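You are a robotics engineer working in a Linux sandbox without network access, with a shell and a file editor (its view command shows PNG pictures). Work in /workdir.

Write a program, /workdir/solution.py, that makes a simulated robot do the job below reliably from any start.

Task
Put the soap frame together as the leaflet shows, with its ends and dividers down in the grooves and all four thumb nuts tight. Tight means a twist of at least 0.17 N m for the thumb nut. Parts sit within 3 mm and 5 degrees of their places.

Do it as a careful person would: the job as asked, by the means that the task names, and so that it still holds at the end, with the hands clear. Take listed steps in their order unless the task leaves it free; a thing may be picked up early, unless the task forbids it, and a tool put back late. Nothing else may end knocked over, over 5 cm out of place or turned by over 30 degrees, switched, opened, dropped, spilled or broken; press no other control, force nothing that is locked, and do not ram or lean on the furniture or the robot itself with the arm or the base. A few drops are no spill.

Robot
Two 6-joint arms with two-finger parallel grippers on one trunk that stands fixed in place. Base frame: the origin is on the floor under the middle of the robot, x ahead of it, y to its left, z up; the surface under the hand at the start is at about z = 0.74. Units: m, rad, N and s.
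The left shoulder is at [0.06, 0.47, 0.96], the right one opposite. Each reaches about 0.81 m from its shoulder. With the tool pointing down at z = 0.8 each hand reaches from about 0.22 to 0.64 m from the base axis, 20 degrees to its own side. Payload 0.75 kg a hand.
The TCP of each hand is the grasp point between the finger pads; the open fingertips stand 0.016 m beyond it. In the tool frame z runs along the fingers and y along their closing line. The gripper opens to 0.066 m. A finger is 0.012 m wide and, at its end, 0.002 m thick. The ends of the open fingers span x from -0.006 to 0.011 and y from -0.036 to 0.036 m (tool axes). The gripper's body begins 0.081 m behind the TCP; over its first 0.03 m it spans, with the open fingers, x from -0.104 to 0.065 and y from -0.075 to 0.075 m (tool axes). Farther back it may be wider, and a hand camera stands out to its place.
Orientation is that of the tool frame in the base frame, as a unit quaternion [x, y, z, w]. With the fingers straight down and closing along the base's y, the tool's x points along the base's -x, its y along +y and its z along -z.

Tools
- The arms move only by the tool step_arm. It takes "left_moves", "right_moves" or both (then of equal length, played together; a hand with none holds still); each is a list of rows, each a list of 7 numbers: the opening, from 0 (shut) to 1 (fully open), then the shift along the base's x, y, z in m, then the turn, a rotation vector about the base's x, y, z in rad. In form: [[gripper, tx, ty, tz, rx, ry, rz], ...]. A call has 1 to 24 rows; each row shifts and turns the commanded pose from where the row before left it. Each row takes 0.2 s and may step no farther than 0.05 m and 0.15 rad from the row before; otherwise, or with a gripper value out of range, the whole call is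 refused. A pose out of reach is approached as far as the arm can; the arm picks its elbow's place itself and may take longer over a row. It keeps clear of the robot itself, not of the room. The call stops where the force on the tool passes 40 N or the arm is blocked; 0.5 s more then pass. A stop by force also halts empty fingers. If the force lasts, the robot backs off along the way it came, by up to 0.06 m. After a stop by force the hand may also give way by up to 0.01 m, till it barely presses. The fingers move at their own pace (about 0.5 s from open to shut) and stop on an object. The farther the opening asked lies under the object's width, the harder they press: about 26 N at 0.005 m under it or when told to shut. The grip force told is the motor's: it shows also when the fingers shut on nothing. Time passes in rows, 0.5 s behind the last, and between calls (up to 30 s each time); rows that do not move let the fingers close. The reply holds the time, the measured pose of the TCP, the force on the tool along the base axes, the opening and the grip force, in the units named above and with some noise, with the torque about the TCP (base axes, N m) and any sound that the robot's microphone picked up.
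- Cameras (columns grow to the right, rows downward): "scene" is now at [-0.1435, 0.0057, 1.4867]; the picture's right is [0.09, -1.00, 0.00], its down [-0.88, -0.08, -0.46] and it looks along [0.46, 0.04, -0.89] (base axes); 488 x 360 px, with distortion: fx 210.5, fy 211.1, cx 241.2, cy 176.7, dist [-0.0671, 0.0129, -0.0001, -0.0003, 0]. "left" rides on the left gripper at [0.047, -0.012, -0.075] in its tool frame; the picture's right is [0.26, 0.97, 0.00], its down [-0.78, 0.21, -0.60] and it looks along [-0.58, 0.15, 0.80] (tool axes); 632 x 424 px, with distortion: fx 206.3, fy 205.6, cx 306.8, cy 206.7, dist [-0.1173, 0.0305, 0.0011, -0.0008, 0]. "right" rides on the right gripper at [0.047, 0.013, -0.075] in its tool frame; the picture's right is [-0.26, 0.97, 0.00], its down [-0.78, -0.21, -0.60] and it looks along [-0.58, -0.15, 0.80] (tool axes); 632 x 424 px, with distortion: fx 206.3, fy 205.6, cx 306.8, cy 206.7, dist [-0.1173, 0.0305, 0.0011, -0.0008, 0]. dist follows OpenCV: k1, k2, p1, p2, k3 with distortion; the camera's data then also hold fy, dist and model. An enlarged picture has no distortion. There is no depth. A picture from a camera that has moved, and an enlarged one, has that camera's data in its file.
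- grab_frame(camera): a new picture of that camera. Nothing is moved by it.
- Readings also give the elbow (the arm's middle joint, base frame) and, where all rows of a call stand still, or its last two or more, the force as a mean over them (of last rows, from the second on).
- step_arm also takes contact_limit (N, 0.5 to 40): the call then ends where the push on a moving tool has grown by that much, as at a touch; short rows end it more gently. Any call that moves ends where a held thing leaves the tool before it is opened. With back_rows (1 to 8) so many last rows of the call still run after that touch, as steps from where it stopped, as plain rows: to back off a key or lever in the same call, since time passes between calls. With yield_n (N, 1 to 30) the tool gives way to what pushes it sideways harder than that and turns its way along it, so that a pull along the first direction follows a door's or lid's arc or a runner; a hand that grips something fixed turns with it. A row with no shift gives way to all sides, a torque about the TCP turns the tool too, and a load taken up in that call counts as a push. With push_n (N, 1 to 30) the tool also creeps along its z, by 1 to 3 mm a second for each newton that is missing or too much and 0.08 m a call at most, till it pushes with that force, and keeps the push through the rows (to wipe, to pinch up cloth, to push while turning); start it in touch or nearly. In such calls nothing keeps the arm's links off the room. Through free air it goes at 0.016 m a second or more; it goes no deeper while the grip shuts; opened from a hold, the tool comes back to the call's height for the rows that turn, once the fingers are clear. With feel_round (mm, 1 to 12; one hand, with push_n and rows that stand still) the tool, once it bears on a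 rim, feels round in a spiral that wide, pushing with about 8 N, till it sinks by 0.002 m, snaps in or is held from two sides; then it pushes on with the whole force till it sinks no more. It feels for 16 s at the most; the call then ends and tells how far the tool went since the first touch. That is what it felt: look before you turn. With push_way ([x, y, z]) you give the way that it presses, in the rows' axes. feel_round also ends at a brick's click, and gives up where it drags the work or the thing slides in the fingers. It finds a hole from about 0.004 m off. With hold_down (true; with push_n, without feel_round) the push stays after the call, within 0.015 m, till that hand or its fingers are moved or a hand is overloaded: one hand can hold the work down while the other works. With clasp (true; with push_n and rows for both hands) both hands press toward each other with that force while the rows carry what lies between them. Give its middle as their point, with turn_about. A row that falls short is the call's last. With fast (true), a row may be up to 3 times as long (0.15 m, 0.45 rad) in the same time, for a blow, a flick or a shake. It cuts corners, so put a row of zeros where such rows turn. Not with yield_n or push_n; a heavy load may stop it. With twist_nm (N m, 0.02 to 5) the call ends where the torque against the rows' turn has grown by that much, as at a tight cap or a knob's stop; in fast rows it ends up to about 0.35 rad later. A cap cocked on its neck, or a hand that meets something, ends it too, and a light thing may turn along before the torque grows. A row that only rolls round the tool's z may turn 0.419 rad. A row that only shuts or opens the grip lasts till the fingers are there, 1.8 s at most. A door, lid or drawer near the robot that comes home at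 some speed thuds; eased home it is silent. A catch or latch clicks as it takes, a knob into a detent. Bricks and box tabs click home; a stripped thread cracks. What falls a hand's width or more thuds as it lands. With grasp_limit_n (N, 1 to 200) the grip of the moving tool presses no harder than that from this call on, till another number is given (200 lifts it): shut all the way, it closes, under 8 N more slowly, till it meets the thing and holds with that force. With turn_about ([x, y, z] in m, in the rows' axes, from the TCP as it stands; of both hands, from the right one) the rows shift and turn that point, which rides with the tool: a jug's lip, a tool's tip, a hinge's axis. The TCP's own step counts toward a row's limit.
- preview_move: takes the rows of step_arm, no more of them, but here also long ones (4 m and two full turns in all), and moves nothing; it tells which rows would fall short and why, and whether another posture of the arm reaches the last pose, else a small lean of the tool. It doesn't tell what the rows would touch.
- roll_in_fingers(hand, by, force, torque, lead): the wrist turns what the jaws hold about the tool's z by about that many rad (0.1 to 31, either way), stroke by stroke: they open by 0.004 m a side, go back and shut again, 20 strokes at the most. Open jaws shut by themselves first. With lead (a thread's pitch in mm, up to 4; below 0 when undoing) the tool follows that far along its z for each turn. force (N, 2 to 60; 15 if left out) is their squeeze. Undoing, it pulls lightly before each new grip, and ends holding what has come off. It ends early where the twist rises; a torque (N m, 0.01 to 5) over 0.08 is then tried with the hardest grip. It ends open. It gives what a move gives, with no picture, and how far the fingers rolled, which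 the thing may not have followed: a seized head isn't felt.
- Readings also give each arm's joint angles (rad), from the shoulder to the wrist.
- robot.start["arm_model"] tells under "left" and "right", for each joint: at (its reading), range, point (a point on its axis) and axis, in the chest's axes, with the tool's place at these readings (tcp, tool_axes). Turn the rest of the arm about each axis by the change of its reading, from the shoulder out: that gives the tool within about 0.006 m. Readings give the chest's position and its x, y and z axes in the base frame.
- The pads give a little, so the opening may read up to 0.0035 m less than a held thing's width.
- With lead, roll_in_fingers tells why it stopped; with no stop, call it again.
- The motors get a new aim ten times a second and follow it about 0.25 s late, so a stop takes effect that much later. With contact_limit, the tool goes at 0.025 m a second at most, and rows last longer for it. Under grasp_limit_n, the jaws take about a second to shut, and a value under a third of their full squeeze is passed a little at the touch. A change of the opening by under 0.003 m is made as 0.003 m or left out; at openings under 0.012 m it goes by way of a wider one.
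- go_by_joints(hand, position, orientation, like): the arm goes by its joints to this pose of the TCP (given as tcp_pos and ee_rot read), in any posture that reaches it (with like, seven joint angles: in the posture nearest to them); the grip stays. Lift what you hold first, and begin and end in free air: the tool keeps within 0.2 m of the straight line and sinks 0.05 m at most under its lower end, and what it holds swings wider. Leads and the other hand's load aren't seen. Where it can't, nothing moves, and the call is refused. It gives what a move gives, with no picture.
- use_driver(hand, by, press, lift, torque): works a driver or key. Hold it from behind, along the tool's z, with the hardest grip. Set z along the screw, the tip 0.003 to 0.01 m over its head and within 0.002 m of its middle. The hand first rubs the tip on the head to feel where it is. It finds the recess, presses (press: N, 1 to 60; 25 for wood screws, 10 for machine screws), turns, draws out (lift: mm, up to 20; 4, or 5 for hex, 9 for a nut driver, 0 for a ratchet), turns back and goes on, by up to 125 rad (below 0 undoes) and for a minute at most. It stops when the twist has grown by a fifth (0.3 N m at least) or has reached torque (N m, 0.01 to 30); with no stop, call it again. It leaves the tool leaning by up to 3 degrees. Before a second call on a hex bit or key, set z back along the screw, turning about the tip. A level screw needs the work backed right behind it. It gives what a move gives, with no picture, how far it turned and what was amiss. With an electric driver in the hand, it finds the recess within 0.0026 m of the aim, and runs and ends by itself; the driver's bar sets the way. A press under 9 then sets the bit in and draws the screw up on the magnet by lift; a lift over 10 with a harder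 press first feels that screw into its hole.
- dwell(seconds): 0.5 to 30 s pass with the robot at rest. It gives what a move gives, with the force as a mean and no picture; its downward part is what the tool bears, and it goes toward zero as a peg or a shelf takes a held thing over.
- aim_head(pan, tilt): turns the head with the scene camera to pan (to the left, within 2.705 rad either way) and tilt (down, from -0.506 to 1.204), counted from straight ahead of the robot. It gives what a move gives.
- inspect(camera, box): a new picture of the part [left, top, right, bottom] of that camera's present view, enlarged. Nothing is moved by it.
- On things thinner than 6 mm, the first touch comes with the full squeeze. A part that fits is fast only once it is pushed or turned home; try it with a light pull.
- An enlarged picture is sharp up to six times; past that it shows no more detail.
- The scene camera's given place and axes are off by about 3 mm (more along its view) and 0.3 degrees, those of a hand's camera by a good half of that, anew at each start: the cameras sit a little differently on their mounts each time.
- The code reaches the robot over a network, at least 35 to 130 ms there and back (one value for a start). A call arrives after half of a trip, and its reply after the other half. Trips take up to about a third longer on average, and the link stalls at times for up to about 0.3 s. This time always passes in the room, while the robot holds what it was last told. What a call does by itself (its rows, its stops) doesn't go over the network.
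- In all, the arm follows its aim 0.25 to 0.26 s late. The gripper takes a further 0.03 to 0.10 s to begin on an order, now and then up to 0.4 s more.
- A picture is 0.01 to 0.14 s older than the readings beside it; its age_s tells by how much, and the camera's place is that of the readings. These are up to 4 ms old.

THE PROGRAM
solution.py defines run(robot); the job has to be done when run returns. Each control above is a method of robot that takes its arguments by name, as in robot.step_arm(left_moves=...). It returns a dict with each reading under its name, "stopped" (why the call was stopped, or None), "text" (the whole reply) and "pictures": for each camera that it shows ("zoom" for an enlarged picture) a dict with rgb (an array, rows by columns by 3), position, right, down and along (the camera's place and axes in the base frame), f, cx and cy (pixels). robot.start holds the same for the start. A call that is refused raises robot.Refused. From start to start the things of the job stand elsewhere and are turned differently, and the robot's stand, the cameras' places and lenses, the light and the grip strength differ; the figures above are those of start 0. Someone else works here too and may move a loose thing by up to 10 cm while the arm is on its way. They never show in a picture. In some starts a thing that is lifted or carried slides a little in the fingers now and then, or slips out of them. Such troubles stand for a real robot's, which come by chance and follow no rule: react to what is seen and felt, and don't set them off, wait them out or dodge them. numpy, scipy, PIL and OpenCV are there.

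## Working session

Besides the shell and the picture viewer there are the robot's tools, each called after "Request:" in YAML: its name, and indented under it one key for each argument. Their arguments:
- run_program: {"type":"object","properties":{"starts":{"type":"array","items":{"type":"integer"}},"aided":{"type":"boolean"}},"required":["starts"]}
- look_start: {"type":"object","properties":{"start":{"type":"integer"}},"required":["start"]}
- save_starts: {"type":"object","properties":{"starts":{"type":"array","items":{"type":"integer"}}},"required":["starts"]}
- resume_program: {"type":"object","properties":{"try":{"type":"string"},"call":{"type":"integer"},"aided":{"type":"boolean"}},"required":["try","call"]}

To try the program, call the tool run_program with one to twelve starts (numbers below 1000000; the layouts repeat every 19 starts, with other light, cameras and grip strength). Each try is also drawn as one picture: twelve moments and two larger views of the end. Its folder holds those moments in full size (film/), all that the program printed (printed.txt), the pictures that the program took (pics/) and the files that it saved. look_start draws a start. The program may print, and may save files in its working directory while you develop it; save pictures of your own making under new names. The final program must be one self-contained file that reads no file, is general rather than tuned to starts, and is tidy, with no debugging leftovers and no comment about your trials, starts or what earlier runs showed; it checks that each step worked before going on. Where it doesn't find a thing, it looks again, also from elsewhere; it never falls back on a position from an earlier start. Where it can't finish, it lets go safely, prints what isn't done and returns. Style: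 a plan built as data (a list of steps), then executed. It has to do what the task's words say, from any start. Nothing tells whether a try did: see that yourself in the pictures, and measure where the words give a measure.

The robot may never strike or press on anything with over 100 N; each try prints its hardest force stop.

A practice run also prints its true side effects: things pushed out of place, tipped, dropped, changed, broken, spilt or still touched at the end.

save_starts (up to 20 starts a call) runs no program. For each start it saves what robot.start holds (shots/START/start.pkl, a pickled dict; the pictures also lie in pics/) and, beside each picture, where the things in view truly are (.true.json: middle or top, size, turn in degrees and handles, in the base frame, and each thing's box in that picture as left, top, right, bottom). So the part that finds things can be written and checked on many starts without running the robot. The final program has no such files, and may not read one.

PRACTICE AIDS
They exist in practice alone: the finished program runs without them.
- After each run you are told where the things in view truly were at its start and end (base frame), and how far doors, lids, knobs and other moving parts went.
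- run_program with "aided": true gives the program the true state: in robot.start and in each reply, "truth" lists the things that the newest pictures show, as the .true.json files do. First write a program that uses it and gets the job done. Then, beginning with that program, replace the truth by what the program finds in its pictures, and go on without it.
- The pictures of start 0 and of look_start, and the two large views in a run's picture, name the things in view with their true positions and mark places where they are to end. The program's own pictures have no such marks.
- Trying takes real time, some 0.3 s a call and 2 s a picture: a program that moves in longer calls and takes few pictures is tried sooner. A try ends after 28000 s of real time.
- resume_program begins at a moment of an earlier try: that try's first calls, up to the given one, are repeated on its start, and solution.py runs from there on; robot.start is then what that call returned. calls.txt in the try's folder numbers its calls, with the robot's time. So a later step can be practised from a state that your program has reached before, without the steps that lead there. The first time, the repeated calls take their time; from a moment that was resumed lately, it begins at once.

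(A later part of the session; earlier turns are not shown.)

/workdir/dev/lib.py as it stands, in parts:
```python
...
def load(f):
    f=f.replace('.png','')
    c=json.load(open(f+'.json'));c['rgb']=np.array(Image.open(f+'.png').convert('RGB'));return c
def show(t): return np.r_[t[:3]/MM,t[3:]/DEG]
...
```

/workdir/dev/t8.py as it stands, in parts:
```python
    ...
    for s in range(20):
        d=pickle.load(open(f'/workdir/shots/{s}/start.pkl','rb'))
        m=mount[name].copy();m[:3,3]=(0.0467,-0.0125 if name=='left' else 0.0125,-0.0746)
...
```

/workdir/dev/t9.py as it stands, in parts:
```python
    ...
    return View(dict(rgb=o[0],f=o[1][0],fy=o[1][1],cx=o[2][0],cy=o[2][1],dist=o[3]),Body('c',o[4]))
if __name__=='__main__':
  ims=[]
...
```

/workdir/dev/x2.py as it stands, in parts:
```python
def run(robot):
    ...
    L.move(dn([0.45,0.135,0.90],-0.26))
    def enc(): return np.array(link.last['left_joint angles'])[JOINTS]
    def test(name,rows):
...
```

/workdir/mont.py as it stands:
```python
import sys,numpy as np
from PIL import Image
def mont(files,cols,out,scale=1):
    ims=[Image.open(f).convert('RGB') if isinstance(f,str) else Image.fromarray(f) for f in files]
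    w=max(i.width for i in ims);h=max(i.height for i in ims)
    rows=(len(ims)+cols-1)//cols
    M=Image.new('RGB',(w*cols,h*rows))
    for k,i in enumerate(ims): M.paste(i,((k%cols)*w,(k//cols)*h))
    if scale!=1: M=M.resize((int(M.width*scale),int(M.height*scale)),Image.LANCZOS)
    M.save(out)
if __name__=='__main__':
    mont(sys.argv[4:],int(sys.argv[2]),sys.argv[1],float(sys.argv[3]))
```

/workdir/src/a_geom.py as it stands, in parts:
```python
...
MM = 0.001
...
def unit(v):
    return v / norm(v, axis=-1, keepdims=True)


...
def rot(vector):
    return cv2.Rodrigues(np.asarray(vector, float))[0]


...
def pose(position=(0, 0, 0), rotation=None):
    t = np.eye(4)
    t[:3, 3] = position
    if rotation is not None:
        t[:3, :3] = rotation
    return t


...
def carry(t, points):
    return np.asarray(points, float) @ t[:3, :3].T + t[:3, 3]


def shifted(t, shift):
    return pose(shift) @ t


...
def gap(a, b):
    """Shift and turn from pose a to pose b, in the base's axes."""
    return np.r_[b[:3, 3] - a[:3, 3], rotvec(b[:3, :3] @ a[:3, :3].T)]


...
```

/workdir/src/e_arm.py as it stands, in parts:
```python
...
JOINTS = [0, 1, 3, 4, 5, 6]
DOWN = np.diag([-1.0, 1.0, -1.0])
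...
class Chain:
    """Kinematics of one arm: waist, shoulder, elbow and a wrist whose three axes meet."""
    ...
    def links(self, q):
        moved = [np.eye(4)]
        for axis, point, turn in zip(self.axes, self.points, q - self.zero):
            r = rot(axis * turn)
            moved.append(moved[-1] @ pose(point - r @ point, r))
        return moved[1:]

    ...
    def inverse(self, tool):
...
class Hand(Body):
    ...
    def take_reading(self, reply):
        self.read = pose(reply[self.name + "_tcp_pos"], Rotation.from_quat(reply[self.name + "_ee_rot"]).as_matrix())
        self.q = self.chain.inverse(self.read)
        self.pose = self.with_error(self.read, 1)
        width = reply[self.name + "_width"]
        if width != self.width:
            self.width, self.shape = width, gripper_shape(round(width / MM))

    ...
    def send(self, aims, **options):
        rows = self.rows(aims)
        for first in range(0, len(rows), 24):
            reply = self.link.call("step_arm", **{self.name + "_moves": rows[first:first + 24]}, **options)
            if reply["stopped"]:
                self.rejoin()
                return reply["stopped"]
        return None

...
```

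Request:
run_program:
  starts: [0,1,2,3,4,5,6,7,8,9]
  aided: true

```text
start 0: the program ran to its end; ended at 34 s after 27 calls; force stops 0; side effects: none; picture: runs/009_start0/film.png
truly, at the start (base frame, m): studded frame base middle [0.429, 0.133, 0.795], turned 165.0 degrees; grooved side middle [0.367, 0.494, 0.779], turned 115.0 degrees; grooved side middle [0.512, 0.455, 0.779], turned -90.0 degrees; end board middle [0.343, -0.011, 0.779], turned -90.0 degrees; end board middle [0.343, -0.057, 0.779], turned -90.0 degrees; divider middle [0.343, -0.103, 0.779], turned -90.0 degrees; divider middle [0.343, -0.149, 0.779], turned -90.0 degrees; divider middle [0.343, -0.195, 0.779], turned -90.0 degrees; thumb nut middle [0.532, -0.2, 0.757], turned -163.0 degrees; thumb nut middle [0.57, -0.094, 0.757], turned 151.0 degrees; thumb nut middle [0.419, -0.24, 0.757], turned -116.0 degrees; thumb nut middle [0.268, -0.073, 0.757], turned -89.0 degrees; soap frame work board middle [0.422, 0.174, 0.751], turned -90.0 degrees
truly, at the end (base frame, m): studded frame base middle [0.429, 0.133, 0.795], turned 165.0 degrees; grooved side middle [0.367, 0.494, 0.779], turned 115.0 degrees; grooved side middle [0.512, 0.455, 0.779], turned -90.0 degrees; end board middle [0.343, -0.011, 0.779], turned -90.0 degrees; end board middle [0.343, -0.057, 0.779], turned -90.0 degrees; divider middle [0.343, -0.103, 0.779], turned -90.0 degrees; divider middle [0.343, -0.149, 0.779], turned -90.0 degrees; divider middle [0.343, -0.195, 0.779], turned -90.0 degrees; thumb nut middle [0.532, -0.2, 0.757], turned -163.0 degrees; thumb nut middle [0.57, -0.094, 0.757], turned 151.0 degrees; thumb nut middle [0.419, -0.24, 0.757], turned -116.0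 degrees; thumb nut middle [0.268, -0.073, 0.757], turned -89.0 degrees
l 0.53 sag [  0.9  -5.8 -12.9  -3.4   7.9   0.8] d [ 1.6 17.7  9.1  3.7  5.2  0.3]
l 0.23 sag [ 11.9  -5.3  13.6 -21.8 -22.8   9.8] d [2.  6.4 7.1 2.3 5.  1.3]
r 0.54 sag [ 0.6 -6.8 -9.7 -4.5  6.7 -0.5] d [ 1.8 16.7  7.9  5.   3.9  2.1]
r 0.23 sag [ 15.9  -8.6  20.2 -20.  -27.7  13.1] d [ 1.   9.  10.6  5.9  8.4  2.7]

start 1: the program ran to its end; ended at 37 s after 27 calls; force stops 0; side effects: none; picture: runs/009_start1/film.png
truly, at the start (base frame, m): studded frame base middle [0.479, 0.046, 0.795], turned 6.0 degrees; grooved side middle [0.367, 0.334, 0.779], turned -87.0 degrees; grooved side middle [0.53, 0.416, 0.779], turned -152.0 degrees; end board middle [0.413, -0.085, 0.779], turned -91.0 degrees; end board middle [0.412, -0.131, 0.779], turned -91.0 degrees; divider middle [0.411, -0.177, 0.779], turned -91.0 degrees; divider middle [0.41, -0.223, 0.779], turned -91.0 degrees; divider middle [0.409, -0.269, 0.779], turned -91.0 degrees; thumb nut middle [0.445, 0.187, 0.757], turned 144.0 degrees; thumb nut middle [0.548, -0.125, 0.757], turned 99.0 degrees; thumb nut middle [0.458, -0.336, 0.752], turned -1.0 degrees; thumb nut middle [0.643, -0.133, 0.757], turned -130.0 degrees; soap frame work board middle [0.496, 0.099, 0.751], turned -91.0 degrees
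truly, at the end (base frame, m): studded frame base middle [0.479, 0.046, 0.795], turned 6.0 degrees; grooved side middle [0.367, 0.334, 0.779], turned -87.0 degrees; grooved side middle [0.53, 0.416, 0.779], turned -152.0 degrees; end board middle [0.413, -0.085, 0.779], turned -91.0 degrees; end board middle [0.412, -0.131, 0.779], turned -91.0 degrees; divider middle [0.411, -0.177, 0.779], turned -91.0 degrees; divider middle [0.41, -0.223, 0.779], turned -91.0 degrees; divider middle [0.409, -0.269, 0.779], turned -91.0 degrees; thumb nut middle [0.445, 0.187, 0.757], turned 144.0 degrees; thumb nut middle [0.548, -0.125, 0.757], turned 99.0 degrees; thumb nut middle [0.458, -0.336, 0.752], turned -1.0 degrees; thumb nut middle [0.643, -0.133, 0.757], turned -130.0 degrees
l 0.53 sag [  4.8   0.9 -20.2  -6.2  11.    5.4] d [ 1.  17.9 11.5  6.4  6.5  0.9]
l 0.23 sag [ 21.   -9.1  23.4 -21.9 -30.5  18.7] d [0.9 8.2 7.9 6.  4.1 3.2]
r 0.53 sag [ -2.4  -6.5 -16.    2.    9.1  -3.3] d [ 2.3 16.9  9.1  4.1  3.7  0.8]
r 0.23 sag [ 13.1  -2.9  10.5 -15.8 -17.9  10.4] d [0.5 6.6 7.4 4.7 3.3 4.3]

start 2: the program ran to its end; ended at 34 s after 27 calls; force stops 0; side effects: none; picture: runs/009_start2/film.png
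truly, at the start (base frame, m): studded frame base middle [0.436, 0.147, 0.795], turned -88.0 degrees; grooved side middle [0.293, 0.363, 0.779], turned -102.0 degrees; grooved side middle [0.506, 0.462, 0.779], turned -110.0 degrees; end board middle [0.362, -0.04, 0.779], turned -88.0 degrees; end board middle [0.364, -0.086, 0.779], turned -88.0 degrees; divider middle [0.365, -0.132, 0.779], turned -88.0 degrees; divider middle [0.367, -0.178, 0.779], turned -88.0 degrees; divider middle [0.368, -0.224, 0.779], turned -88.0 degrees; thumb nut middle [0.587, -0.08, 0.757], turned -166.0 degrees; thumb nut middle [0.585, 0.102, 0.757], turned -98.0 degrees; thumb nut middle [0.35, -0.297, 0.748], turned 33.0 degrees; thumb nut middle [0.493, -0.198, 0.757], turned -103.0 degrees; soap frame work board middle [0.436, 0.147, 0.751], turned -88.0 degrees
truly, at the end (base frame, m): studded frame base middle [0.436, 0.147, 0.795], turned -88.0 degrees; grooved side middle [0.293, 0.363, 0.779], turned -102.0 degrees; grooved side middle [0.506, 0.462, 0.779], turned -110.0 degrees; end board middle [0.362, -0.04, 0.779], turned -88.0 degrees; end board middle [0.364, -0.086, 0.779], turned -88.0 degrees; divider middle [0.365, -0.132, 0.779], turned -88.0 degrees; divider middle [0.367, -0.178, 0.779], turned -88.0 degrees; divider middle [0.368, -0.224, 0.779], turned -88.0 degrees; thumb nut middle [0.587, -0.08, 0.757], turned -166.0 degrees; thumb nut middle [0.585, 0.102, 0.757], turned -98.0 degrees; thumb nut middle [0.35, -0.297, 0.748], turned 33.0 degrees; thumb nut middle [0.493, -0.198, 0.757], turned -103.0 degrees
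l 0.53 sag [ -1.5  -2.8 -17.3  -1.8  10.4  -2.1] d [ 0.5 17.8 11.3  4.7  6.4  1. ]
l 0.23 sag [ 16.9  -5.9  16.3 -18.7 -24.8  16.3] d [0.1 7.1 9.2 5.1 6.8 2.4]
r 0.53 sag [  1.6  -4.6 -10.   -6.    4.8  -1.1] d [ 2.  14.7  3.7  5.   0.4  0.8]
r 0.23 sag [ 12.3  -6.7  19.9 -20.  -27.5   8.9] d [2.2 8.3 9.  1.6 6.8 1.8]

start 3: the program ran to its end; ended at 36 s after 27 calls; force stops 0; side effects: none; picture: runs/009_start3/film.png
truly, at the start (base frame, m): studded frame base middle [0.439, 0.22, 0.795], turned -90.0 degrees; grooved side middle [0.404, 0.531, 0.779], turned -140.0 degrees; grooved side middle [0.592, 0.319, 0.779], turned 89.0 degrees; end board middle [0.361, 0.035, 0.779], turned -90.0 degrees; end board middle [0.361, -0.011, 0.779], turned -90.0 degrees; divider middle [0.362, -0.057, 0.779], turned -90.0 degrees; divider middle [0.362, -0.103, 0.779], turned -90.0 degrees; divider middle [0.362, -0.149, 0.779], turned -90.0 degrees; thumb nut middle [0.574, 0.027, 0.757], turned 38.0 degrees; thumb nut middle [0.28, 0.066, 0.757], turned 58.0 degrees; thumb nut middle [0.282, -0.209, 0.751], turned -172.0 degrees; thumb nut middle [0.443, -0.171, 0.757], turned -16.0 degrees; soap frame work board middle [0.439, 0.22, 0.751], turned -90.0 degrees; soap frame leaflet middle [0.744, 0.125, 0.873], turned -84.0 degrees
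truly, at the end (base frame, m): studded frame base middle [0.439, 0.22, 0.795], turned -90.0 degrees; grooved side middle [0.404, 0.531, 0.779], turned -140.0 degrees; grooved side middle [0.592, 0.319, 0.779], turned 89.0 degrees; end board middle [0.361, 0.035, 0.779], turned -90.0 degrees; end board middle [0.361, -0.011, 0.779], turned -90.0 degrees; divider middle [0.362, -0.057, 0.779], turned -90.0 degrees; divider middle [0.362, -0.103, 0.779], turned -90.0 degrees; divider middle [0.362, -0.149, 0.779], turned -90.0 degrees; thumb nut middle [0.574, 0.027, 0.757], turned 38.0 degrees; thumb nut middle [0.28, 0.066, 0.757], turned 58.0 degrees; thumb nut middle [0.282, -0.209, 0.751], turned -172.0 degrees; thumb nut middle [0.443, -0.171, 0.757], turned -16.0 degrees
l 0.54 sag [ -0.5 -13.5  -4.3   0.7   3.6  -1.3] d [ 1.9 15.4  6.5  4.1  4.8  0.9]
l 0.23 sag [  3.   -5.7   9.9 -12.7 -15.8   1.7] d [2.5 7.5 7.4 3.7 5.6 0.4]
r 0.53 sag [  2.1   1.5 -22.9  -5.4   9.7   1.7] d [ 0.9 17.9  9.7  5.9  6.4  1.3]
r 0.23 sag [ 21.5 -10.8  23.2 -19.4 -31.3  20.4] d [0.9 6.1 7.5 5.3 4.2 2.3]

start 4: the program ran to its end; ended at 34 s after 27 calls; force stops 0; side effects: none; picture: runs/009_start4/film.png
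truly, at the start (base frame, m): studded frame base middle [0.378, 0.207, 0.795], turned -115.0 degrees; grooved side middle [0.427, 0.489, 0.779], turned -25.0 degrees; grooved side middle [0.55, 0.245, 0.779], turned 102.0 degrees; end board middle [0.345, -0.036, 0.779], turned -91.0 degrees; end board middle [0.344, -0.082, 0.779], turned -91.0 degrees; divider middle [0.343, -0.128, 0.779], turned -91.0 degrees; divider middle [0.343, -0.174, 0.779], turned -91.0 degrees; divider middle [0.342, -0.22, 0.779], turned -91.0 degrees; thumb nut middle [0.539, -0.217, 0.757], turned 83.0 degrees; thumb nut middle [0.559, -0.075, 0.757], turned 122.0 degrees; thumb nut middle [0.546, -0.021, 0.757], turned -68.0 degrees; thumb nut middle [0.292, 0.0, 0.757], turned -48.0 degrees; soap frame work board middle [0.427, 0.148, 0.751], turned -91.0 degrees; soap frame leaflet middle [0.765, 0.202, 0.873], turned -85.0 degrees
truly, at the end (base frame, m): studded frame base middle [0.378, 0.207, 0.795], turned -115.0 degrees; grooved side middle [0.427, 0.489, 0.779], turned -25.0 degrees; grooved side middle [0.55, 0.245, 0.779], turned 102.0 degrees; end board middle [0.345, -0.036, 0.779], turned -91.0 degrees; end board middle [0.344, -0.082, 0.779], turned -91.0 degrees; divider middle [0.343, -0.128, 0.779], turned -91.0 degrees; divider middle [0.343, -0.174, 0.779], turned -91.0 degrees; divider middle [0.342, -0.22, 0.779], turned -91.0 degrees; thumb nut middle [0.539, -0.217, 0.757], turned 83.0 degrees; thumb nut middle [0.559, -0.075, 0.757], turned 122.0 degrees; thumb nut middle [0.546, -0.021, 0.757], turned -68.0 degrees; thumb nut middle [0.292, 0.0, 0.757], turned -48.0 degrees
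l 0.54 sag [  0.1 -11.3  -5.8  -0.4   3.9  -0.2] d [ 1.3 15.9  7.9  4.7  3.8  2. ]
l 0.23 sag [  9.6  -5.7  14.1 -16.1 -18.    8.1] d [2.  6.1 8.4 3.3 4.8 0.4]
r 0.54 sag [ 2.4 -5.1 -9.2 -4.4  2.4  2.7] d [ 2.1 16.6  8.7  2.9  4.6  1.8]
r 0.23 sag [ 16.6  -8.1  23.3 -21.5 -30.   16.2] d [ 0.6  7.8 10.2  2.6  6.3  2.5]

start 5: the program ran to its end; ended at 35 s after 27 calls; force stops 0; side effects: none; picture: runs/009_start5/film.png
truly, at the start (base frame, m): studded frame base middle [0.428, 0.033, 0.795], turned -90.0 degrees; grooved side middle [0.41, 0.381, 0.779], turned 140.0 degrees; grooved side middle [0.543, 0.283, 0.779], turned -90.0 degrees; end board middle [0.348, -0.152, 0.779], turned -90.0 degrees; end board middle [0.349, -0.198, 0.779], turned -90.0 degrees; divider middle [0.349, -0.244, 0.779], turned -90.0 degrees; divider middle [0.349, -0.29, 0.779], turned -90.0 degrees; divider middle [0.349, -0.336, 0.779], turned -90.0 degrees; thumb nut middle [0.564, -0.055, 0.757], turned 159.0 degrees; thumb nut middle [0.324, -0.365, 0.757], turned -95.0 degrees; thumb nut middle [0.28, -0.396, 0.751], turned -152.0 degrees; thumb nut middle [0.527, -0.367, 0.757], turned -5.0 degrees; soap frame work board middle [0.428, 0.033, 0.751], turned -90.0 degrees; soap frame leaflet middle [0.732, 0.162, 0.873], turned -95.0 degrees
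truly, at the end (base frame, m): studded frame base middle [0.428, 0.033, 0.795], turned -90.0 degrees; grooved side middle [0.41, 0.381, 0.779], turned 140.0 degrees; grooved side middle [0.543, 0.283, 0.779], turned -90.0 degrees; end board middle [0.348, -0.152, 0.779], turned -90.0 degrees; end board middle [0.349, -0.198, 0.779], turned -90.0 degrees; divider middle [0.349, -0.244, 0.779], turned -90.0 degrees; divider middle [0.349, -0.29, 0.779], turned -90.0 degrees; divider middle [0.349, -0.336, 0.779], turned -90.0 degrees; thumb nut middle [0.564, -0.055, 0.757], turned 159.0 degrees; thumb nut middle [0.324, -0.365, 0.757], turned -95.0 degrees; thumb nut middle [0.28, -0.396, 0.751], turned -152.0 degrees; thumb nut middle [0.527, -0.367, 0.757], turned -5.0 degrees
l 0.54 sag [ 2.3 -4.7 -1.  -7.4  0.   0.7] d [ 0.9 16.6  9.2  5.5  5.6  0.2]
l 0.23 sag [ 18.1  -9.7  28.8 -22.5 -36.7  15.7] d [0.7 7.5 9.2 2.7 3.9 3.8]
r 0.54 sag [ -2.3 -14.2 -10.4   3.8   6.7  -1.3] d [ 2.4 17.2  8.   4.4  3.2  4.9]
r 0.23 sag [  6.   -3.3  -0.1 -10.5  -4.6   5. ] d [0.7 7.7 7.1 4.3 4.6 1.9]

start 6: the program ran to its end; ended at 35 s after 27 calls; force stops 0; side effects: none; picture: runs/009_start6/film.png
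truly, at the start (base frame, m): studded frame base middle [0.487, 0.215, 0.795], turned 92.0 degrees; grooved side middle [0.342, 0.476, 0.779], turned 108.0 degrees; grooved side middle [0.561, 0.478, 0.779], turned -151.0 degrees; end board middle [0.361, -0.022, 0.779], turned -90.0 degrees; end board middle [0.361, -0.068, 0.779], turned -90.0 degrees; divider middle [0.361, -0.114, 0.779], turned -90.0 degrees; divider middle [0.361, -0.16, 0.779], turned -90.0 degrees; divider middle [0.361, -0.206, 0.779], turned -90.0 degrees; thumb nut middle [0.28, -0.107, 0.757], turned -137.0 degrees; thumb nut middle [0.338, 0.108, 0.757], turned -10.0 degrees; thumb nut middle [0.556, 0.016, 0.757], turned -144.0 degrees; thumb nut middle [0.386, -0.292, 0.748], turned 102.0 degrees; soap frame work board middle [0.442, 0.162, 0.751], turned -90.0 degrees
truly, at the end (base frame, m): studded frame base middle [0.487, 0.215, 0.795], turned 92.0 degrees; grooved side middle [0.342, 0.476, 0.779], turned 108.0 degrees; grooved side middle [0.561, 0.478, 0.779], turned -151.0 degrees; end board middle [0.361, -0.022, 0.779], turned -90.0 degrees; end board middle [0.361, -0.068, 0.779], turned -90.0 degrees; divider middle [0.361, -0.114, 0.779], turned -90.0 degrees; divider middle [0.361, -0.16, 0.779], turned -90.0 degrees; divider middle [0.361, -0.206, 0.779], turned -90.0 degrees; thumb nut middle [0.28, -0.107, 0.757], turned -137.0 degrees; thumb nut middle [0.338, 0.108, 0.757], turned -10.0 degrees; thumb nut middle [0.556, 0.016, 0.757], turned -144.0 degrees; thumb nut middle [0.386, -0.292, 0.748], turned 102.0 degrees
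l 0.53 sag [ -0.2  -5.6 -19.4   0.2  11.    0.5] d [ 1.6 15.5  6.5  2.9  5.2  0.9]
l 0.23 sag [ 11.5  -2.9  10.8 -16.2 -17.3  12.9] d [1.2 7.1 8.2 4.2 5.4 0.3]
r 0.53 sag [  2.8  -1.1 -18.7  -6.4   7.6   1.4] d [ 3.3 19.5 15.1  3.3  9.6  1.5]
r 0.23 sag [ 16.7  -9.6  20.1 -18.9 -27.5  14.8] d [0.5 8.5 9.8 3.4 4.2 2.3]

start 7: the program ran to its end; ended at 35 s after 27 calls; force stops 0; side effects: none; picture: runs/009_start7/film.png
truly, at the start (base frame, m): studded frame base middle [0.392, 0.185, 0.795], turned -89.0 degrees; grooved side middle [0.271, 0.432, 0.779], turned -89.0 degrees; grooved side middle [0.448, 0.495, 0.779], turned 66.0 degrees; end board middle [0.317, -0.002, 0.779], turned -89.0 degrees; end board middle [0.318, -0.048, 0.779], turned -89.0 degrees; divider middle [0.319, -0.094, 0.779], turned -89.0 degrees; divider middle [0.32, -0.14, 0.779], turned -89.0 degrees; divider middle [0.321, -0.186, 0.779], turned -89.0 degrees; thumb nut middle [0.5, 0.33, 0.757], turned 147.0 degrees; thumb nut middle [0.491, 0.183, 0.757], turned -161.0 degrees; thumb nut middle [0.52, -0.01, 0.757], turned -84.0 degrees; thumb nut middle [0.513, -0.056, 0.757], turned -115.0 degrees; soap frame work board middle [0.392, 0.185, 0.751], turned -89.0 degrees; soap frame leaflet middle [0.726, 0.102, 0.873], turned -90.0 degrees
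truly, at the end (base frame, m): studded frame base middle [0.392, 0.185, 0.795], turned -89.0 degrees; grooved side middle [0.271, 0.432, 0.779], turned -89.0 degrees; grooved side middle [0.448, 0.495, 0.779], turned 66.0 degrees; end board middle [0.317, -0.002, 0.779], turned -89.0 degrees; end board middle [0.318, -0.048, 0.779], turned -89.0 degrees; divider middle [0.319, -0.094, 0.779], turned -89.0 degrees; divider middle [0.32, -0.14, 0.779], turned -89.0 degrees; divider middle [0.321, -0.186, 0.779], turned -89.0 degrees; thumb nut middle [0.5, 0.33, 0.757], turned 147.0 degrees; thumb nut middle [0.491, 0.183, 0.757], turned -161.0 degrees; thumb nut middle [0.52, -0.01, 0.757], turned -84.0 degrees; thumb nut middle [0.513, -0.056, 0.757], turned -115.0 degrees
l 0.54 sag [ -0.8 -11.6  -7.7   2.3   4.1  -0.6] d [ 0.9 16.7  8.9  4.3  3.4  0.3]
l 0.23 sag [  9.4  -5.2  10.2 -14.7 -14.2   9.1] d [1.3 7.3 9.7 3.5 5.1 0.2]
r 0.54 sag [ 1.6 -6.8  0.1 -6.9 -2.2  0.9] d [ 2.7 16.8  7.4  4.8  3.8  3.9]
r 0.23 sag [ 14.8  -6.4  26.6 -24.4 -35.4  13.4] d [2.5 7.2 6.7 4.  4.  1.8]

start 8: the program ran to its end; ended at 36 s after 27 calls; force stops 0; side effects: none; picture: runs/009_start8/film.png
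truly, at the start (base frame, m): studded frame base middle [0.361, 0.103, 0.795], turned -176.0 degrees; grooved side middle [0.245, 0.456, 0.779], turned 94.0 degrees; grooved side middle [0.359, 0.335, 0.779], turned -68.0 degrees; end board middle [0.304, -0.013, 0.779], turned -90.0 degrees; end board middle [0.304, -0.059, 0.779], turned -90.0 degrees; divider middle [0.304, -0.105, 0.779], turned -90.0 degrees; divider middle [0.305, -0.151, 0.779], turned -90.0 degrees; divider middle [0.305, -0.197, 0.779], turned -90.0 degrees; thumb nut middle [0.393, -0.059, 0.757], turned 21.0 degrees; thumb nut middle [0.492, -0.134, 0.757], turned 172.0 degrees; thumb nut middle [0.528, 0.16, 0.757], turned 39.0 degrees; thumb nut middle [0.487, -0.196, 0.757], turned -105.0 degrees; soap frame work board middle [0.383, 0.172, 0.751], turned -90.0 degrees
truly, at the end (base frame, m): studded frame base middle [0.361, 0.103, 0.795], turned -176.0 degrees; grooved side middle [0.245, 0.456, 0.779], turned 94.0 degrees; grooved side middle [0.359, 0.335, 0.779], turned -68.0 degrees; end board middle [0.304, -0.013, 0.779], turned -90.0 degrees; end board middle [0.304, -0.059, 0.779], turned -90.0 degrees; divider middle [0.304, -0.105, 0.779], turned -90.0 degrees; divider middle [0.305, -0.151, 0.779], turned -90.0 degrees; divider middle [0.305, -0.197, 0.779], turned -90.0 degrees; thumb nut middle [0.393, -0.059, 0.757], turned 21.0 degrees; thumb nut middle [0.492, -0.134, 0.757], turned 172.0 degrees; thumb nut middle [0.528, 0.16, 0.757], turned 39.0 degrees; thumb nut middle [0.487, -0.196, 0.757], turned -105.0 degrees
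l 0.53 sag [  1.1  -3.5 -16.8  -1.9   7.4   3.3] d [ 1.6 14.5  4.2  5.7  1.8  0.4]
l 0.23 sag [ 15.7  -6.4  14.3 -18.7 -21.7  16.2] d [2.3 8.4 8.1 3.9 4.2 0.9]
r 0.53 sag [  3.2  -4.1 -18.9  -5.   10.3   2.6] d [ 1.  16.5  6.5  3.5  1.9  0.3]
r 0.23 sag [ 16.6  -9.3  17.3 -18.9 -24.6  15.7] d [2.4 7.  7.8 2.8 4.6 0.5]

start 9: the program ran to its end; ended at 35 s after 27 calls; force stops 0; side effects: none; picture: runs/009_start9/film.png
truly, at the start (base frame, m): studded frame base middle [0.399, 0.066, 0.795], turned 171.0 degrees; grooved side middle [0.389, 0.348, 0.779], turned -13.0 degrees; grooved side middle [0.557, 0.444, 0.779], turned 11.0 degrees; end board middle [0.351, -0.074, 0.779], turned -90.0 degrees; end board middle [0.351, -0.12, 0.779], turned -90.0 degrees; divider middle [0.351, -0.166, 0.779], turned -90.0 degrees; divider middle [0.352, -0.212, 0.779], turned -90.0 degrees; divider middle [0.352, -0.258, 0.779], turned -90.0 degrees; thumb nut middle [0.434, -0.263, 0.757], turned -23.0 degrees; thumb nut middle [0.575, 0.015, 0.757], turned -152.0 degrees; thumb nut middle [0.558, -0.155, 0.757], turned 172.0 degrees; thumb nut middle [0.542, -0.068, 0.757], turned -59.0 degrees; soap frame work board middle [0.429, 0.111, 0.751], turned -90.0 degrees
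truly, at the end (base frame, m): studded frame base middle [0.399, 0.066, 0.795], turned 171.0 degrees; grooved side middle [0.389, 0.348, 0.779], turned -13.0 degrees; grooved side middle [0.557, 0.444, 0.779], turned 11.0 degrees; end board middle [0.351, -0.074, 0.779], turned -90.0 degrees; end board middle [0.351, -0.12, 0.779], turned -90.0 degrees; divider middle [0.351, -0.166, 0.779], turned -90.0 degrees; divider middle [0.352, -0.212, 0.779], turned -90.0 degrees; divider middle [0.352, -0.258, 0.779], turned -90.0 degrees; thumb nut middle [0.434, -0.263, 0.757], turned -23.0 degrees; thumb nut middle [0.575, 0.015, 0.757], turned -152.0 degrees; thumb nut middle [0.558, -0.155, 0.757], turned 172.0 degrees; thumb nut middle [0.542, -0.068, 0.757], turned -59.0 degrees
l 0.53 sag [  2.7  -0.1 -23.5  -5.   12.3   3.8] d [ 1.5 18.7 13.2  4.1  8.5  0.4]
l 0.23 sag [ 18.7  -9.7  18.7 -18.3 -24.3  17.5] d [0.7 7.1 8.7 3.9 4.5 3.5]
r 0.53 sag [  1.8  -3.4 -17.9  -2.1  11.3  -0.3] d [ 1.3 16.6 10.6  3.8  5.5  1.2]
r 0.23 sag [ 14.   -7.7  16.5 -16.8 -21.8  11.8] d [ 0.   7.8 10.2  4.3  5.6  2.2]
```

```bash
cd /workdir/dev && cat > t10.py <<'E'
from lib import *
np.set_printoptions(precision=1)
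def replay(run,s,name='left',full=True):
    st=pickle.load(open(f'/workdir/shots/{s}/start.pkl','rb'))
    ch=Chain(st,name)
    P=lambda r: pose(r[name+'_tcp_pos'],Rotation.from_quat(r[name+'_ee_rot']).as_matrix())
    aim=P(st);out=[]
    for l in pickle.load(open(f'/workdir/runs/{run}_start{s}/log.pkl','rb')):
        if l[1]=='call' and l[2]=='step_arm' and name+'_moves' in l[3]:
            for r in l[3][name+'_moves']: aim=pose(aim[:3,3]+r[1:4],rot(r[4:])@aim[:3,:3])
            T=P(l[4]);enc=np.array(l[4][name+'_joint angles'])[JOINTS]
            print(l[0],len(l[3][name+'_moves']),l[4]['time_s'],show(gap(T,aim)),(ch.inverse(aim)-ch.inverse(T))*1e3,(ch.inverse(T)-enc)*1e3,enc)
if __name__=='__main__':
    replay('009',0);replay('009',1);replay('009',1,'right')
E
python3 t10.py
```

```text
1 5 1.6 [ 3.9 -1.7  2.   0.1 -0.  -0.2] [ -2.2  20.3 -43.   -1.1  23.3  -6.2] [ 1.1  0.3  0.4 -0.2  1.4  0.3] [0.8 0.7 0.9 0.  1.5 0.8]
2 4 2.9 [ 0.4 -1.8  1.   0.2  0.   0. ] [  2.5  10.2 -21.8  -1.8  13.9   3.6] [-0.4  0.1 -0.8 -0.3  1.5 -0.3] [0.8 0.7 0.9 0.  1.6 0.8]
3 5 4.5 [ 1.4  0.5 13.5 -0.5 -1.2 -0. ] [ -0.1 -19.5 -10.1  -6.7   8.7  -0.4] [-0.9 -1.1  1.5 -0.4 -0.4  0.7] [ 0.7  0.7  1.  -0.   1.5  0.7]
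4 5 6.0 [ 0.  -2.6 -0.7  0.1  0.2 -0.3] [  2.5  13.6 -22.2   2.3  12.3  -2.6] [-0.5 -1.3 -0.4  1.5  1.  -1.1] [0.8 0.7 0.9 0.  1.6 0.8]
5 5 7.6 [ 1.8  1.3 13.9 -0.7 -1.5  0.2] [ -1.3 -27.3   2.5  -7.6  -3.2   2.6] [-1.6 -0.3 -1.   0.6  1.5 -0.3] [ 0.7  0.7  1.  -0.   1.5  0.7]
6 16 11.4 [ 2.1  3.4 -2.8  1.3  0.  -0.3] [  9.3   4.4   5.7 -18.7 -22.2   3. ] [ 0.5 -1.7 -1.7  0.5  1.8  0.1] [-0.6 -0.4  2.   0.   1.6 -0.6]
7 4 12.8 [ 1.5  1.4 -2.8  1.3  0.2 -0.3] [ 15.4   1.2   7.2 -20.1 -17.7   8. ] [-1.8 -1.   0.1  2.6 -1.7  0.3] [-0.6 -0.4  1.9  0.1  1.6 -0.6]
8 4 14.1 [-0.8  1.2 -3.5  1.6  0.   0.2] [ 13.4 -10.6  19.8 -22.4 -25.4  17.6] [-0.7  0.8 -0.5  2.   1.  -1.4] [-0.7 -0.4  2.   0.   1.6 -0.7]
9 4 15.5 [ 1.5  2.  -2.4  1.3  0.1 -0.1] [ 12.4   1.1   5.9 -19.  -17.9   9.1] [-1.8 -0.9 -0.6  2.6 -0.5 -1.8] [-0.6 -0.4  1.9  0.1  1.6 -0.6]
10 4 16.9 [-1.9  3.2 -3.5  1.9 -0.1 -0.1] [  6.5 -12.9  21.6 -25.8 -30.1   4.6] [ 1.2  1.1 -0.3  1.4 -0.3  2.6] [-0.7 -0.4  2.   0.   1.6 -0.7]
1 6 1.8 [ 2.1 -4.9 -0.8 -0.1 -0.4 -0.1] [  5.1  19.5 -32.3  -3.4   7.5   3.2] [ 1.3  0.3 -2.1  0.2 -0.7  1.9] [0.8 0.7 0.9 0.  1.6 0.8]
2 4 3.2 [-0.6 -3.6 -1.2  0.1  0.3 -0.2] [  5.   16.3 -25.3   1.5  13.7   1.5] [ 1.4  2.1 -2.9 -2.2 -0.5  1.4] [0.8 0.7 0.9 0.  1.6 0.8]
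3 5 4.9 [ 1.3 -0.7 11.8 -0.3 -1.4  0.2] [  4.  -15.7 -11.2 -12.5   5.7   8.4] [ 0.4  1.  -2.9  1.9  1.4 -1.5] [ 0.7  0.7  1.  -0.   1.5  0.7]
4 5 6.6 [-0.1 -4.6 -0.1  0.3  0.1 -0. ] [  6.6  21.3 -38.1  -1.1  21.3   7.6] [ 0.7  0.1  0.9  0.5 -1.2  0.4] [0.8 0.7 0.9 0.  1.6 0.8]
5 5 8.2 [ 1.  -0.2 11.7 -0.3 -1.4  0. ] [  3.6 -18.3  -6.2 -12.5   3.3   4.1] [-1.2 -0.3  1.1 -0.1 -0.2 -1.2] [ 0.7  0.7  1.  -0.   1.5  0.7]
6 16 12.1 [ 3.9  1.1 -3.6  1.4  0.1  0.1] [ 23.8   4.8   7.8 -21.3 -25.1  25.6] [ 2.   0.8  0.3  2.  -1.6 -0.2] [-0.6 -0.4  2.   0.   1.6 -0.6]
7 4 13.5 [ 2.4  0.2 -4.6  1.1 -0.  -0.2] [ 17.8  -0.4  14.5 -15.4 -26.4  12.3] [-0.5  1.2 -1.2  2.6  0.5  1.8] [-0.6 -0.4  1.9  0.1  1.6 -0.6]
8 4 15.0 [-1.1 -0.4 -5.5  1.8  0.   0. ] [ 20.7 -16.3  30.9 -25.6 -33.4  20.7] [ 0.7 -0.  -0.6  0.8  0.5 -1.6] [-0.7 -0.4  2.   0.   1.6 -0.7]
9 4 16.4 [ 2.4 -0.9 -5.   1.1  0.1 -0.1] [ 22.3  -1.5  16.7 -16.2 -26.4  18.8] [-0.   0.2 -0.4  1.4  0.4  0.4] [-0.6 -0.4  1.9  0.1  1.6 -0.6]
10 4 17.9 [-1.2  0.  -5.3  2.1  0.   0. ] [ 23.1 -18.2  31.7 -30.2 -36.   23.1] [ 0.2  1.9 -1.4  2.4 -0.9 -1.9] [-0.7 -0.4  2.   0.   1.6 -0.7]
11 7 20.0 [ 1.9  2.6  1.1  0.2 -0.  -0.1] [  0.4  13.9 -28.8   1.7  12.7   2.4] [ 0.3 -1.2  3.  -1.2 -1.   0.1] [0.8 0.7 0.9 0.  1.6 0.8]
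12 4 21.4 [0.8 2.4 2.2 0.3 0.1 0.2] [  0.3   9.3 -24.1   4.7  12.9  -3. ] [ 0.1 -1.6  3.1  1.  -1.9  1.1] [0.8 0.7 0.9 0.  1.6 0.8]
13 5 23.1 [ 2.3 -2.  15.1  0.8 -1.  -0.1] [ -5.3 -23.6  -8.1  -0.8   8.3  -3.9] [ 0.6 -1.6  3.1 -0.4 -0.3 -1. ] [ 0.7  0.7  1.  -0.   1.5  0.7]
14 5 24.7 [1.  2.8 1.6 0.4 0.2 0.1] [ -0.5  11.6 -26.1   7.6  12.6  -1.9] [ 0.9 -0.8  2.1 -1.8 -0.6 -0. ] [0.8 0.7 0.9 0.  1.6 0.8]
15 5 26.3 [ 2.7 -1.5 14.2  0.8 -1.3  0. ] [ -4.1 -23.2  -5.7  -3.5   2.6  -4.4] [-0.6  0.   1.7 -0.7 -0.6  0.5] [ 0.7  0.7  1.  -0.   1.5  0.7]
16 16 30.2 [ 2.2 -4.3 -4.  -0.9  0.3 -0. ] [  4.1  11.5   4.3 -15.8 -20.2   3.9] [-3.2 -1.5  0.5  2.   1.2 -1.4] [-0.6 -0.4  2.   0.   1.6 -0.6]
17 4 31.6 [ 2.8 -1.3 -3.2 -0.8  0.1  0.3] [ 12.4   6.4   4.6 -12.3 -17.3   5.7] [-1.6 -0.8 -0.2  1.2  0.4 -0. ] [-0.6 -0.4  1.9  0.1  1.6 -0.6]
18 4 33.1 [-0.4 -1.4 -3.6 -1.4  0.2 -0.1] [ 12.6  -6.4  16.9 -21.1 -22.5  14.7] [-3.8 -1.   1.5  3.1 -0.4 -2.1] [-0.7 -0.5  2.   0.   1.6 -0.7]
19 4 34.5 [ 2.2 -0.3 -0.9 -0.8 -0.1  0.3] [ 12.7   0.8   1.5 -10.  -11.9   6.5] [-1.9  1.8 -1.1  0.   1.  -0.9] [-0.6 -0.4  1.9  0.1  1.6 -0.6]
20 4 36.0 [-1.2  0.1 -2.8 -1.4  0.1 -0. ] [ 14.6 -12.7  18.9 -19.8 -19.8  14.6] [-1.8  1.3 -0.5 -0.1 -0.  -2.1] [-0.7 -0.5  2.   0.   1.6 -0.7]
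```

```bash
cd /workdir/dev && cat > t11.py <<'E'
from lib import *
from scipy.optimize import least_squares
np.set_printoptions(precision=1)
D=[];S=[]
for s in range(10):
  for name in ('left','right'):
    st=pickle.load(open(f'/workdir/shots/{s}/start.pkl','rb'))
    ch=Chain(st,name)
    P=lambda r: pose(r[name+'_tcp_pos'],Rotation.from_quat(r[name+'_ee_rot']).as_matrix())
    aim=pose(P(st)[:3,3],DOWN);k=0
    S.append((ch,P(st)))
    for l in pickle.load(open(f'/workdir/runs/009_start{s}/log.pkl','rb')):
        if l[1]=='call' and l[2]=='step_arm' and name+'_moves' in l[3]:
            for r in l[3][name+'_moves']: aim=pose(aim[:3,3]+r[1:4],rot(r[4:])@aim[:3,:3])
            if k%5:
                q=ch.inverse(P(l[4]));Lk=ch.links(q)
                e=carry(Lk[1],ch.elbow)-ch.shoulder;w=carry(Lk[2],ch.wrist)-ch.shoulder;u=unit(w[:2])
                J=np.array([(ch.inverse(shifted(aim,a*1e-4))-ch.inverse(aim))/1e-4 for a in (X,Y,Z)]).T
                D.append((len(S)-1,(ch.inverse(aim)-q)*1e3,J,(1 if k%5 in(1,3) else -1)*np.array([1,1,-1,1,1,1]),e[:2]@u,w[:2]@u))
            k+=1
def model(p,sg,e,w):
    sag=np.array([0,p[0]*w,p[1]*(w-e),0,p[2],0]);d=np.array([p[3],p[4]*w+p[9],p[5]*(w-e),p[6],p[7],p[8]])
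    return sag+sg*d
def res(x): return np.concatenate([lag+J@x[10+3*i:13+3*i]-model(x,sg,e,w) for i,lag,J,sg,e,w in D])
x=least_squares(res,np.zeros(70)).x
print(x[:10],res(x).reshape(-1,6).std(0));print(D[0][4:],D[5][4:])
A=np.array([(ch.inverse(pose(T[:3,3]+x[10+3*i:13+3*i]*MM,DOWN))-ch.inverse(T))*1e3 for i,(ch,T) in enumerate(S)]);print(A.T)
print(res(x).reshape(20,8,6).mean(0))
E
python3 t11.py; cd ..; python3 - <<'E'
import json,numpy as np
for s in range(19):
    T={}
    for c in ['scene','left','right']:
        for t in json.load(open(f'shots/{s}/pics/000_{c}.true.json'))['things']: T[t['name']]=t
    l=T.get('soap frame leaflet');b=T['soap frame work board']
    if l: print(s,b['centre'],l['centre'],l['yaw'])
E
```

```text
[-41.4  86.1 -31.1   1.9  29.3  24.8   3.5   4.3   0.    0.4] [2.3 2.7 4.  2.8 3.5 3.6]
(np.float64(0.24190735929345358), np.float64(0.5415179144748969)) (np.float64(-0.07362642612235555), np.float64(0.22633317134513983))
[[  1.1  -0.1  -0.4   1.9   1.6   0.6   1.9  -0.3   0.5  -0.9  -1.1   3.1   1.1  -0.3   0.1  -0.    0.5  -0.2  -0.6  -0.1]
 [-11.1 -12.4 -24.1 -13.4 -14.9 -12.1  -3.2 -24.7  -5.5 -15.9 -20.7  -7.  -12.3 -18.2  -7.2 -15.9 -13.9 -16.8 -19.3 -13.4]
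 [ 24.8  23.5  42.5  27.9  27.6  23.6  17.6  42.3  19.   27.8  34.   27.2  27.2  33.3  19.4  25.7  28.4  33.1  35.9  27.8]
 [ -0.1   0.7  -0.4   0.1  -0.1  -0.7  -1.5   1.6   1.    1.9   3.1  -3.3  -1.4   0.9  -1.1   1.2  -0.2   0.1   0.1  -1.4]
 [-29.3 -28.2 -34.6 -30.1 -28.4 -27.1 -28.8 -32.8 -27.6 -27.9 -32.8 -31.9 -29.2 -32.9 -30.  -25.9 -30.2 -32.4 -32.7 -28.5]
 [  5.1   3.8   3.5   5.9   5.6   6.7   4.1   6.    0.3   3.1   5.    3.1   3.1   5.7   2.2   6.    2.5   3.8   3.4   3.9]]
[[-0.1 -2.1  2.9 -1.  -0.7  3.1]
 [ 0.4 -0.3 -1.5 -1.1  2.6  3.6]
 [ 0.7  0.7 -2.3 -0.6  2.4  4.9]
 [ 0.  -1.   0.9 -1.7  0.8  2. ]
 [-1.4  1.7 -0.  -3.9 -1.  -0.3]
 [-1.3  2.   0.2 -2.4 -1.6  1.2]
 [-1.4  1.5 -0.6 -3.2 -0.8  0.5]
 [-1.4  1.   0.4 -3.4 -1.8  1.5]]
3 [0.439, 0.22, 0.751] [0.744, 0.125, 0.873] -84.0
4 [0.427, 0.148, 0.751] [0.765, 0.202, 0.873] -85.0
5 [0.428, 0.033, 0.751] [0.732, 0.162, 0.873] -95.0
7 [0.392, 0.185, 0.751] [0.726, 0.102, 0.873] -90.0
10 [0.384, 0.208, 0.751] [0.709, 0.085, 0.873] -86.0
16 [0.445, 0.184, 0.751] [0.763, 0.161, 0.873] -97.0
```

```bash
cd /workdir && ls runs/009_start1/pics/*.png; P=runs/009_start1/pics; python3 mont.py pics/m.png 4 1 $(ls $P/*zoom.png | tail -3) $(ls $P/*scene.png | tail -1) $(ls $P/*zoom.png | head -3) $(ls runs/009_start3/pics/*scene.png | tail -1) $(ls runs/009_start3/pics/*zoom.png | tail -3) $(ls runs/009_start8/pics/*scene.png | tail -1)
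```

```text
runs/009_start1/pics/000_left.png
runs/009_start1/pics/000_right.png
runs/009_start1/pics/000_scene.png
runs/009_start1/pics/027_scene.png
runs/009_start1/pics/028_zoom.png
runs/009_start1/pics/029_zoom.png
runs/009_start1/pics/030_zoom.png
runs/009_start1/pics/031_zoom.png
runs/009_start1/pics/032_zoom.png
runs/009_start1/pics/033_zoom.png
```

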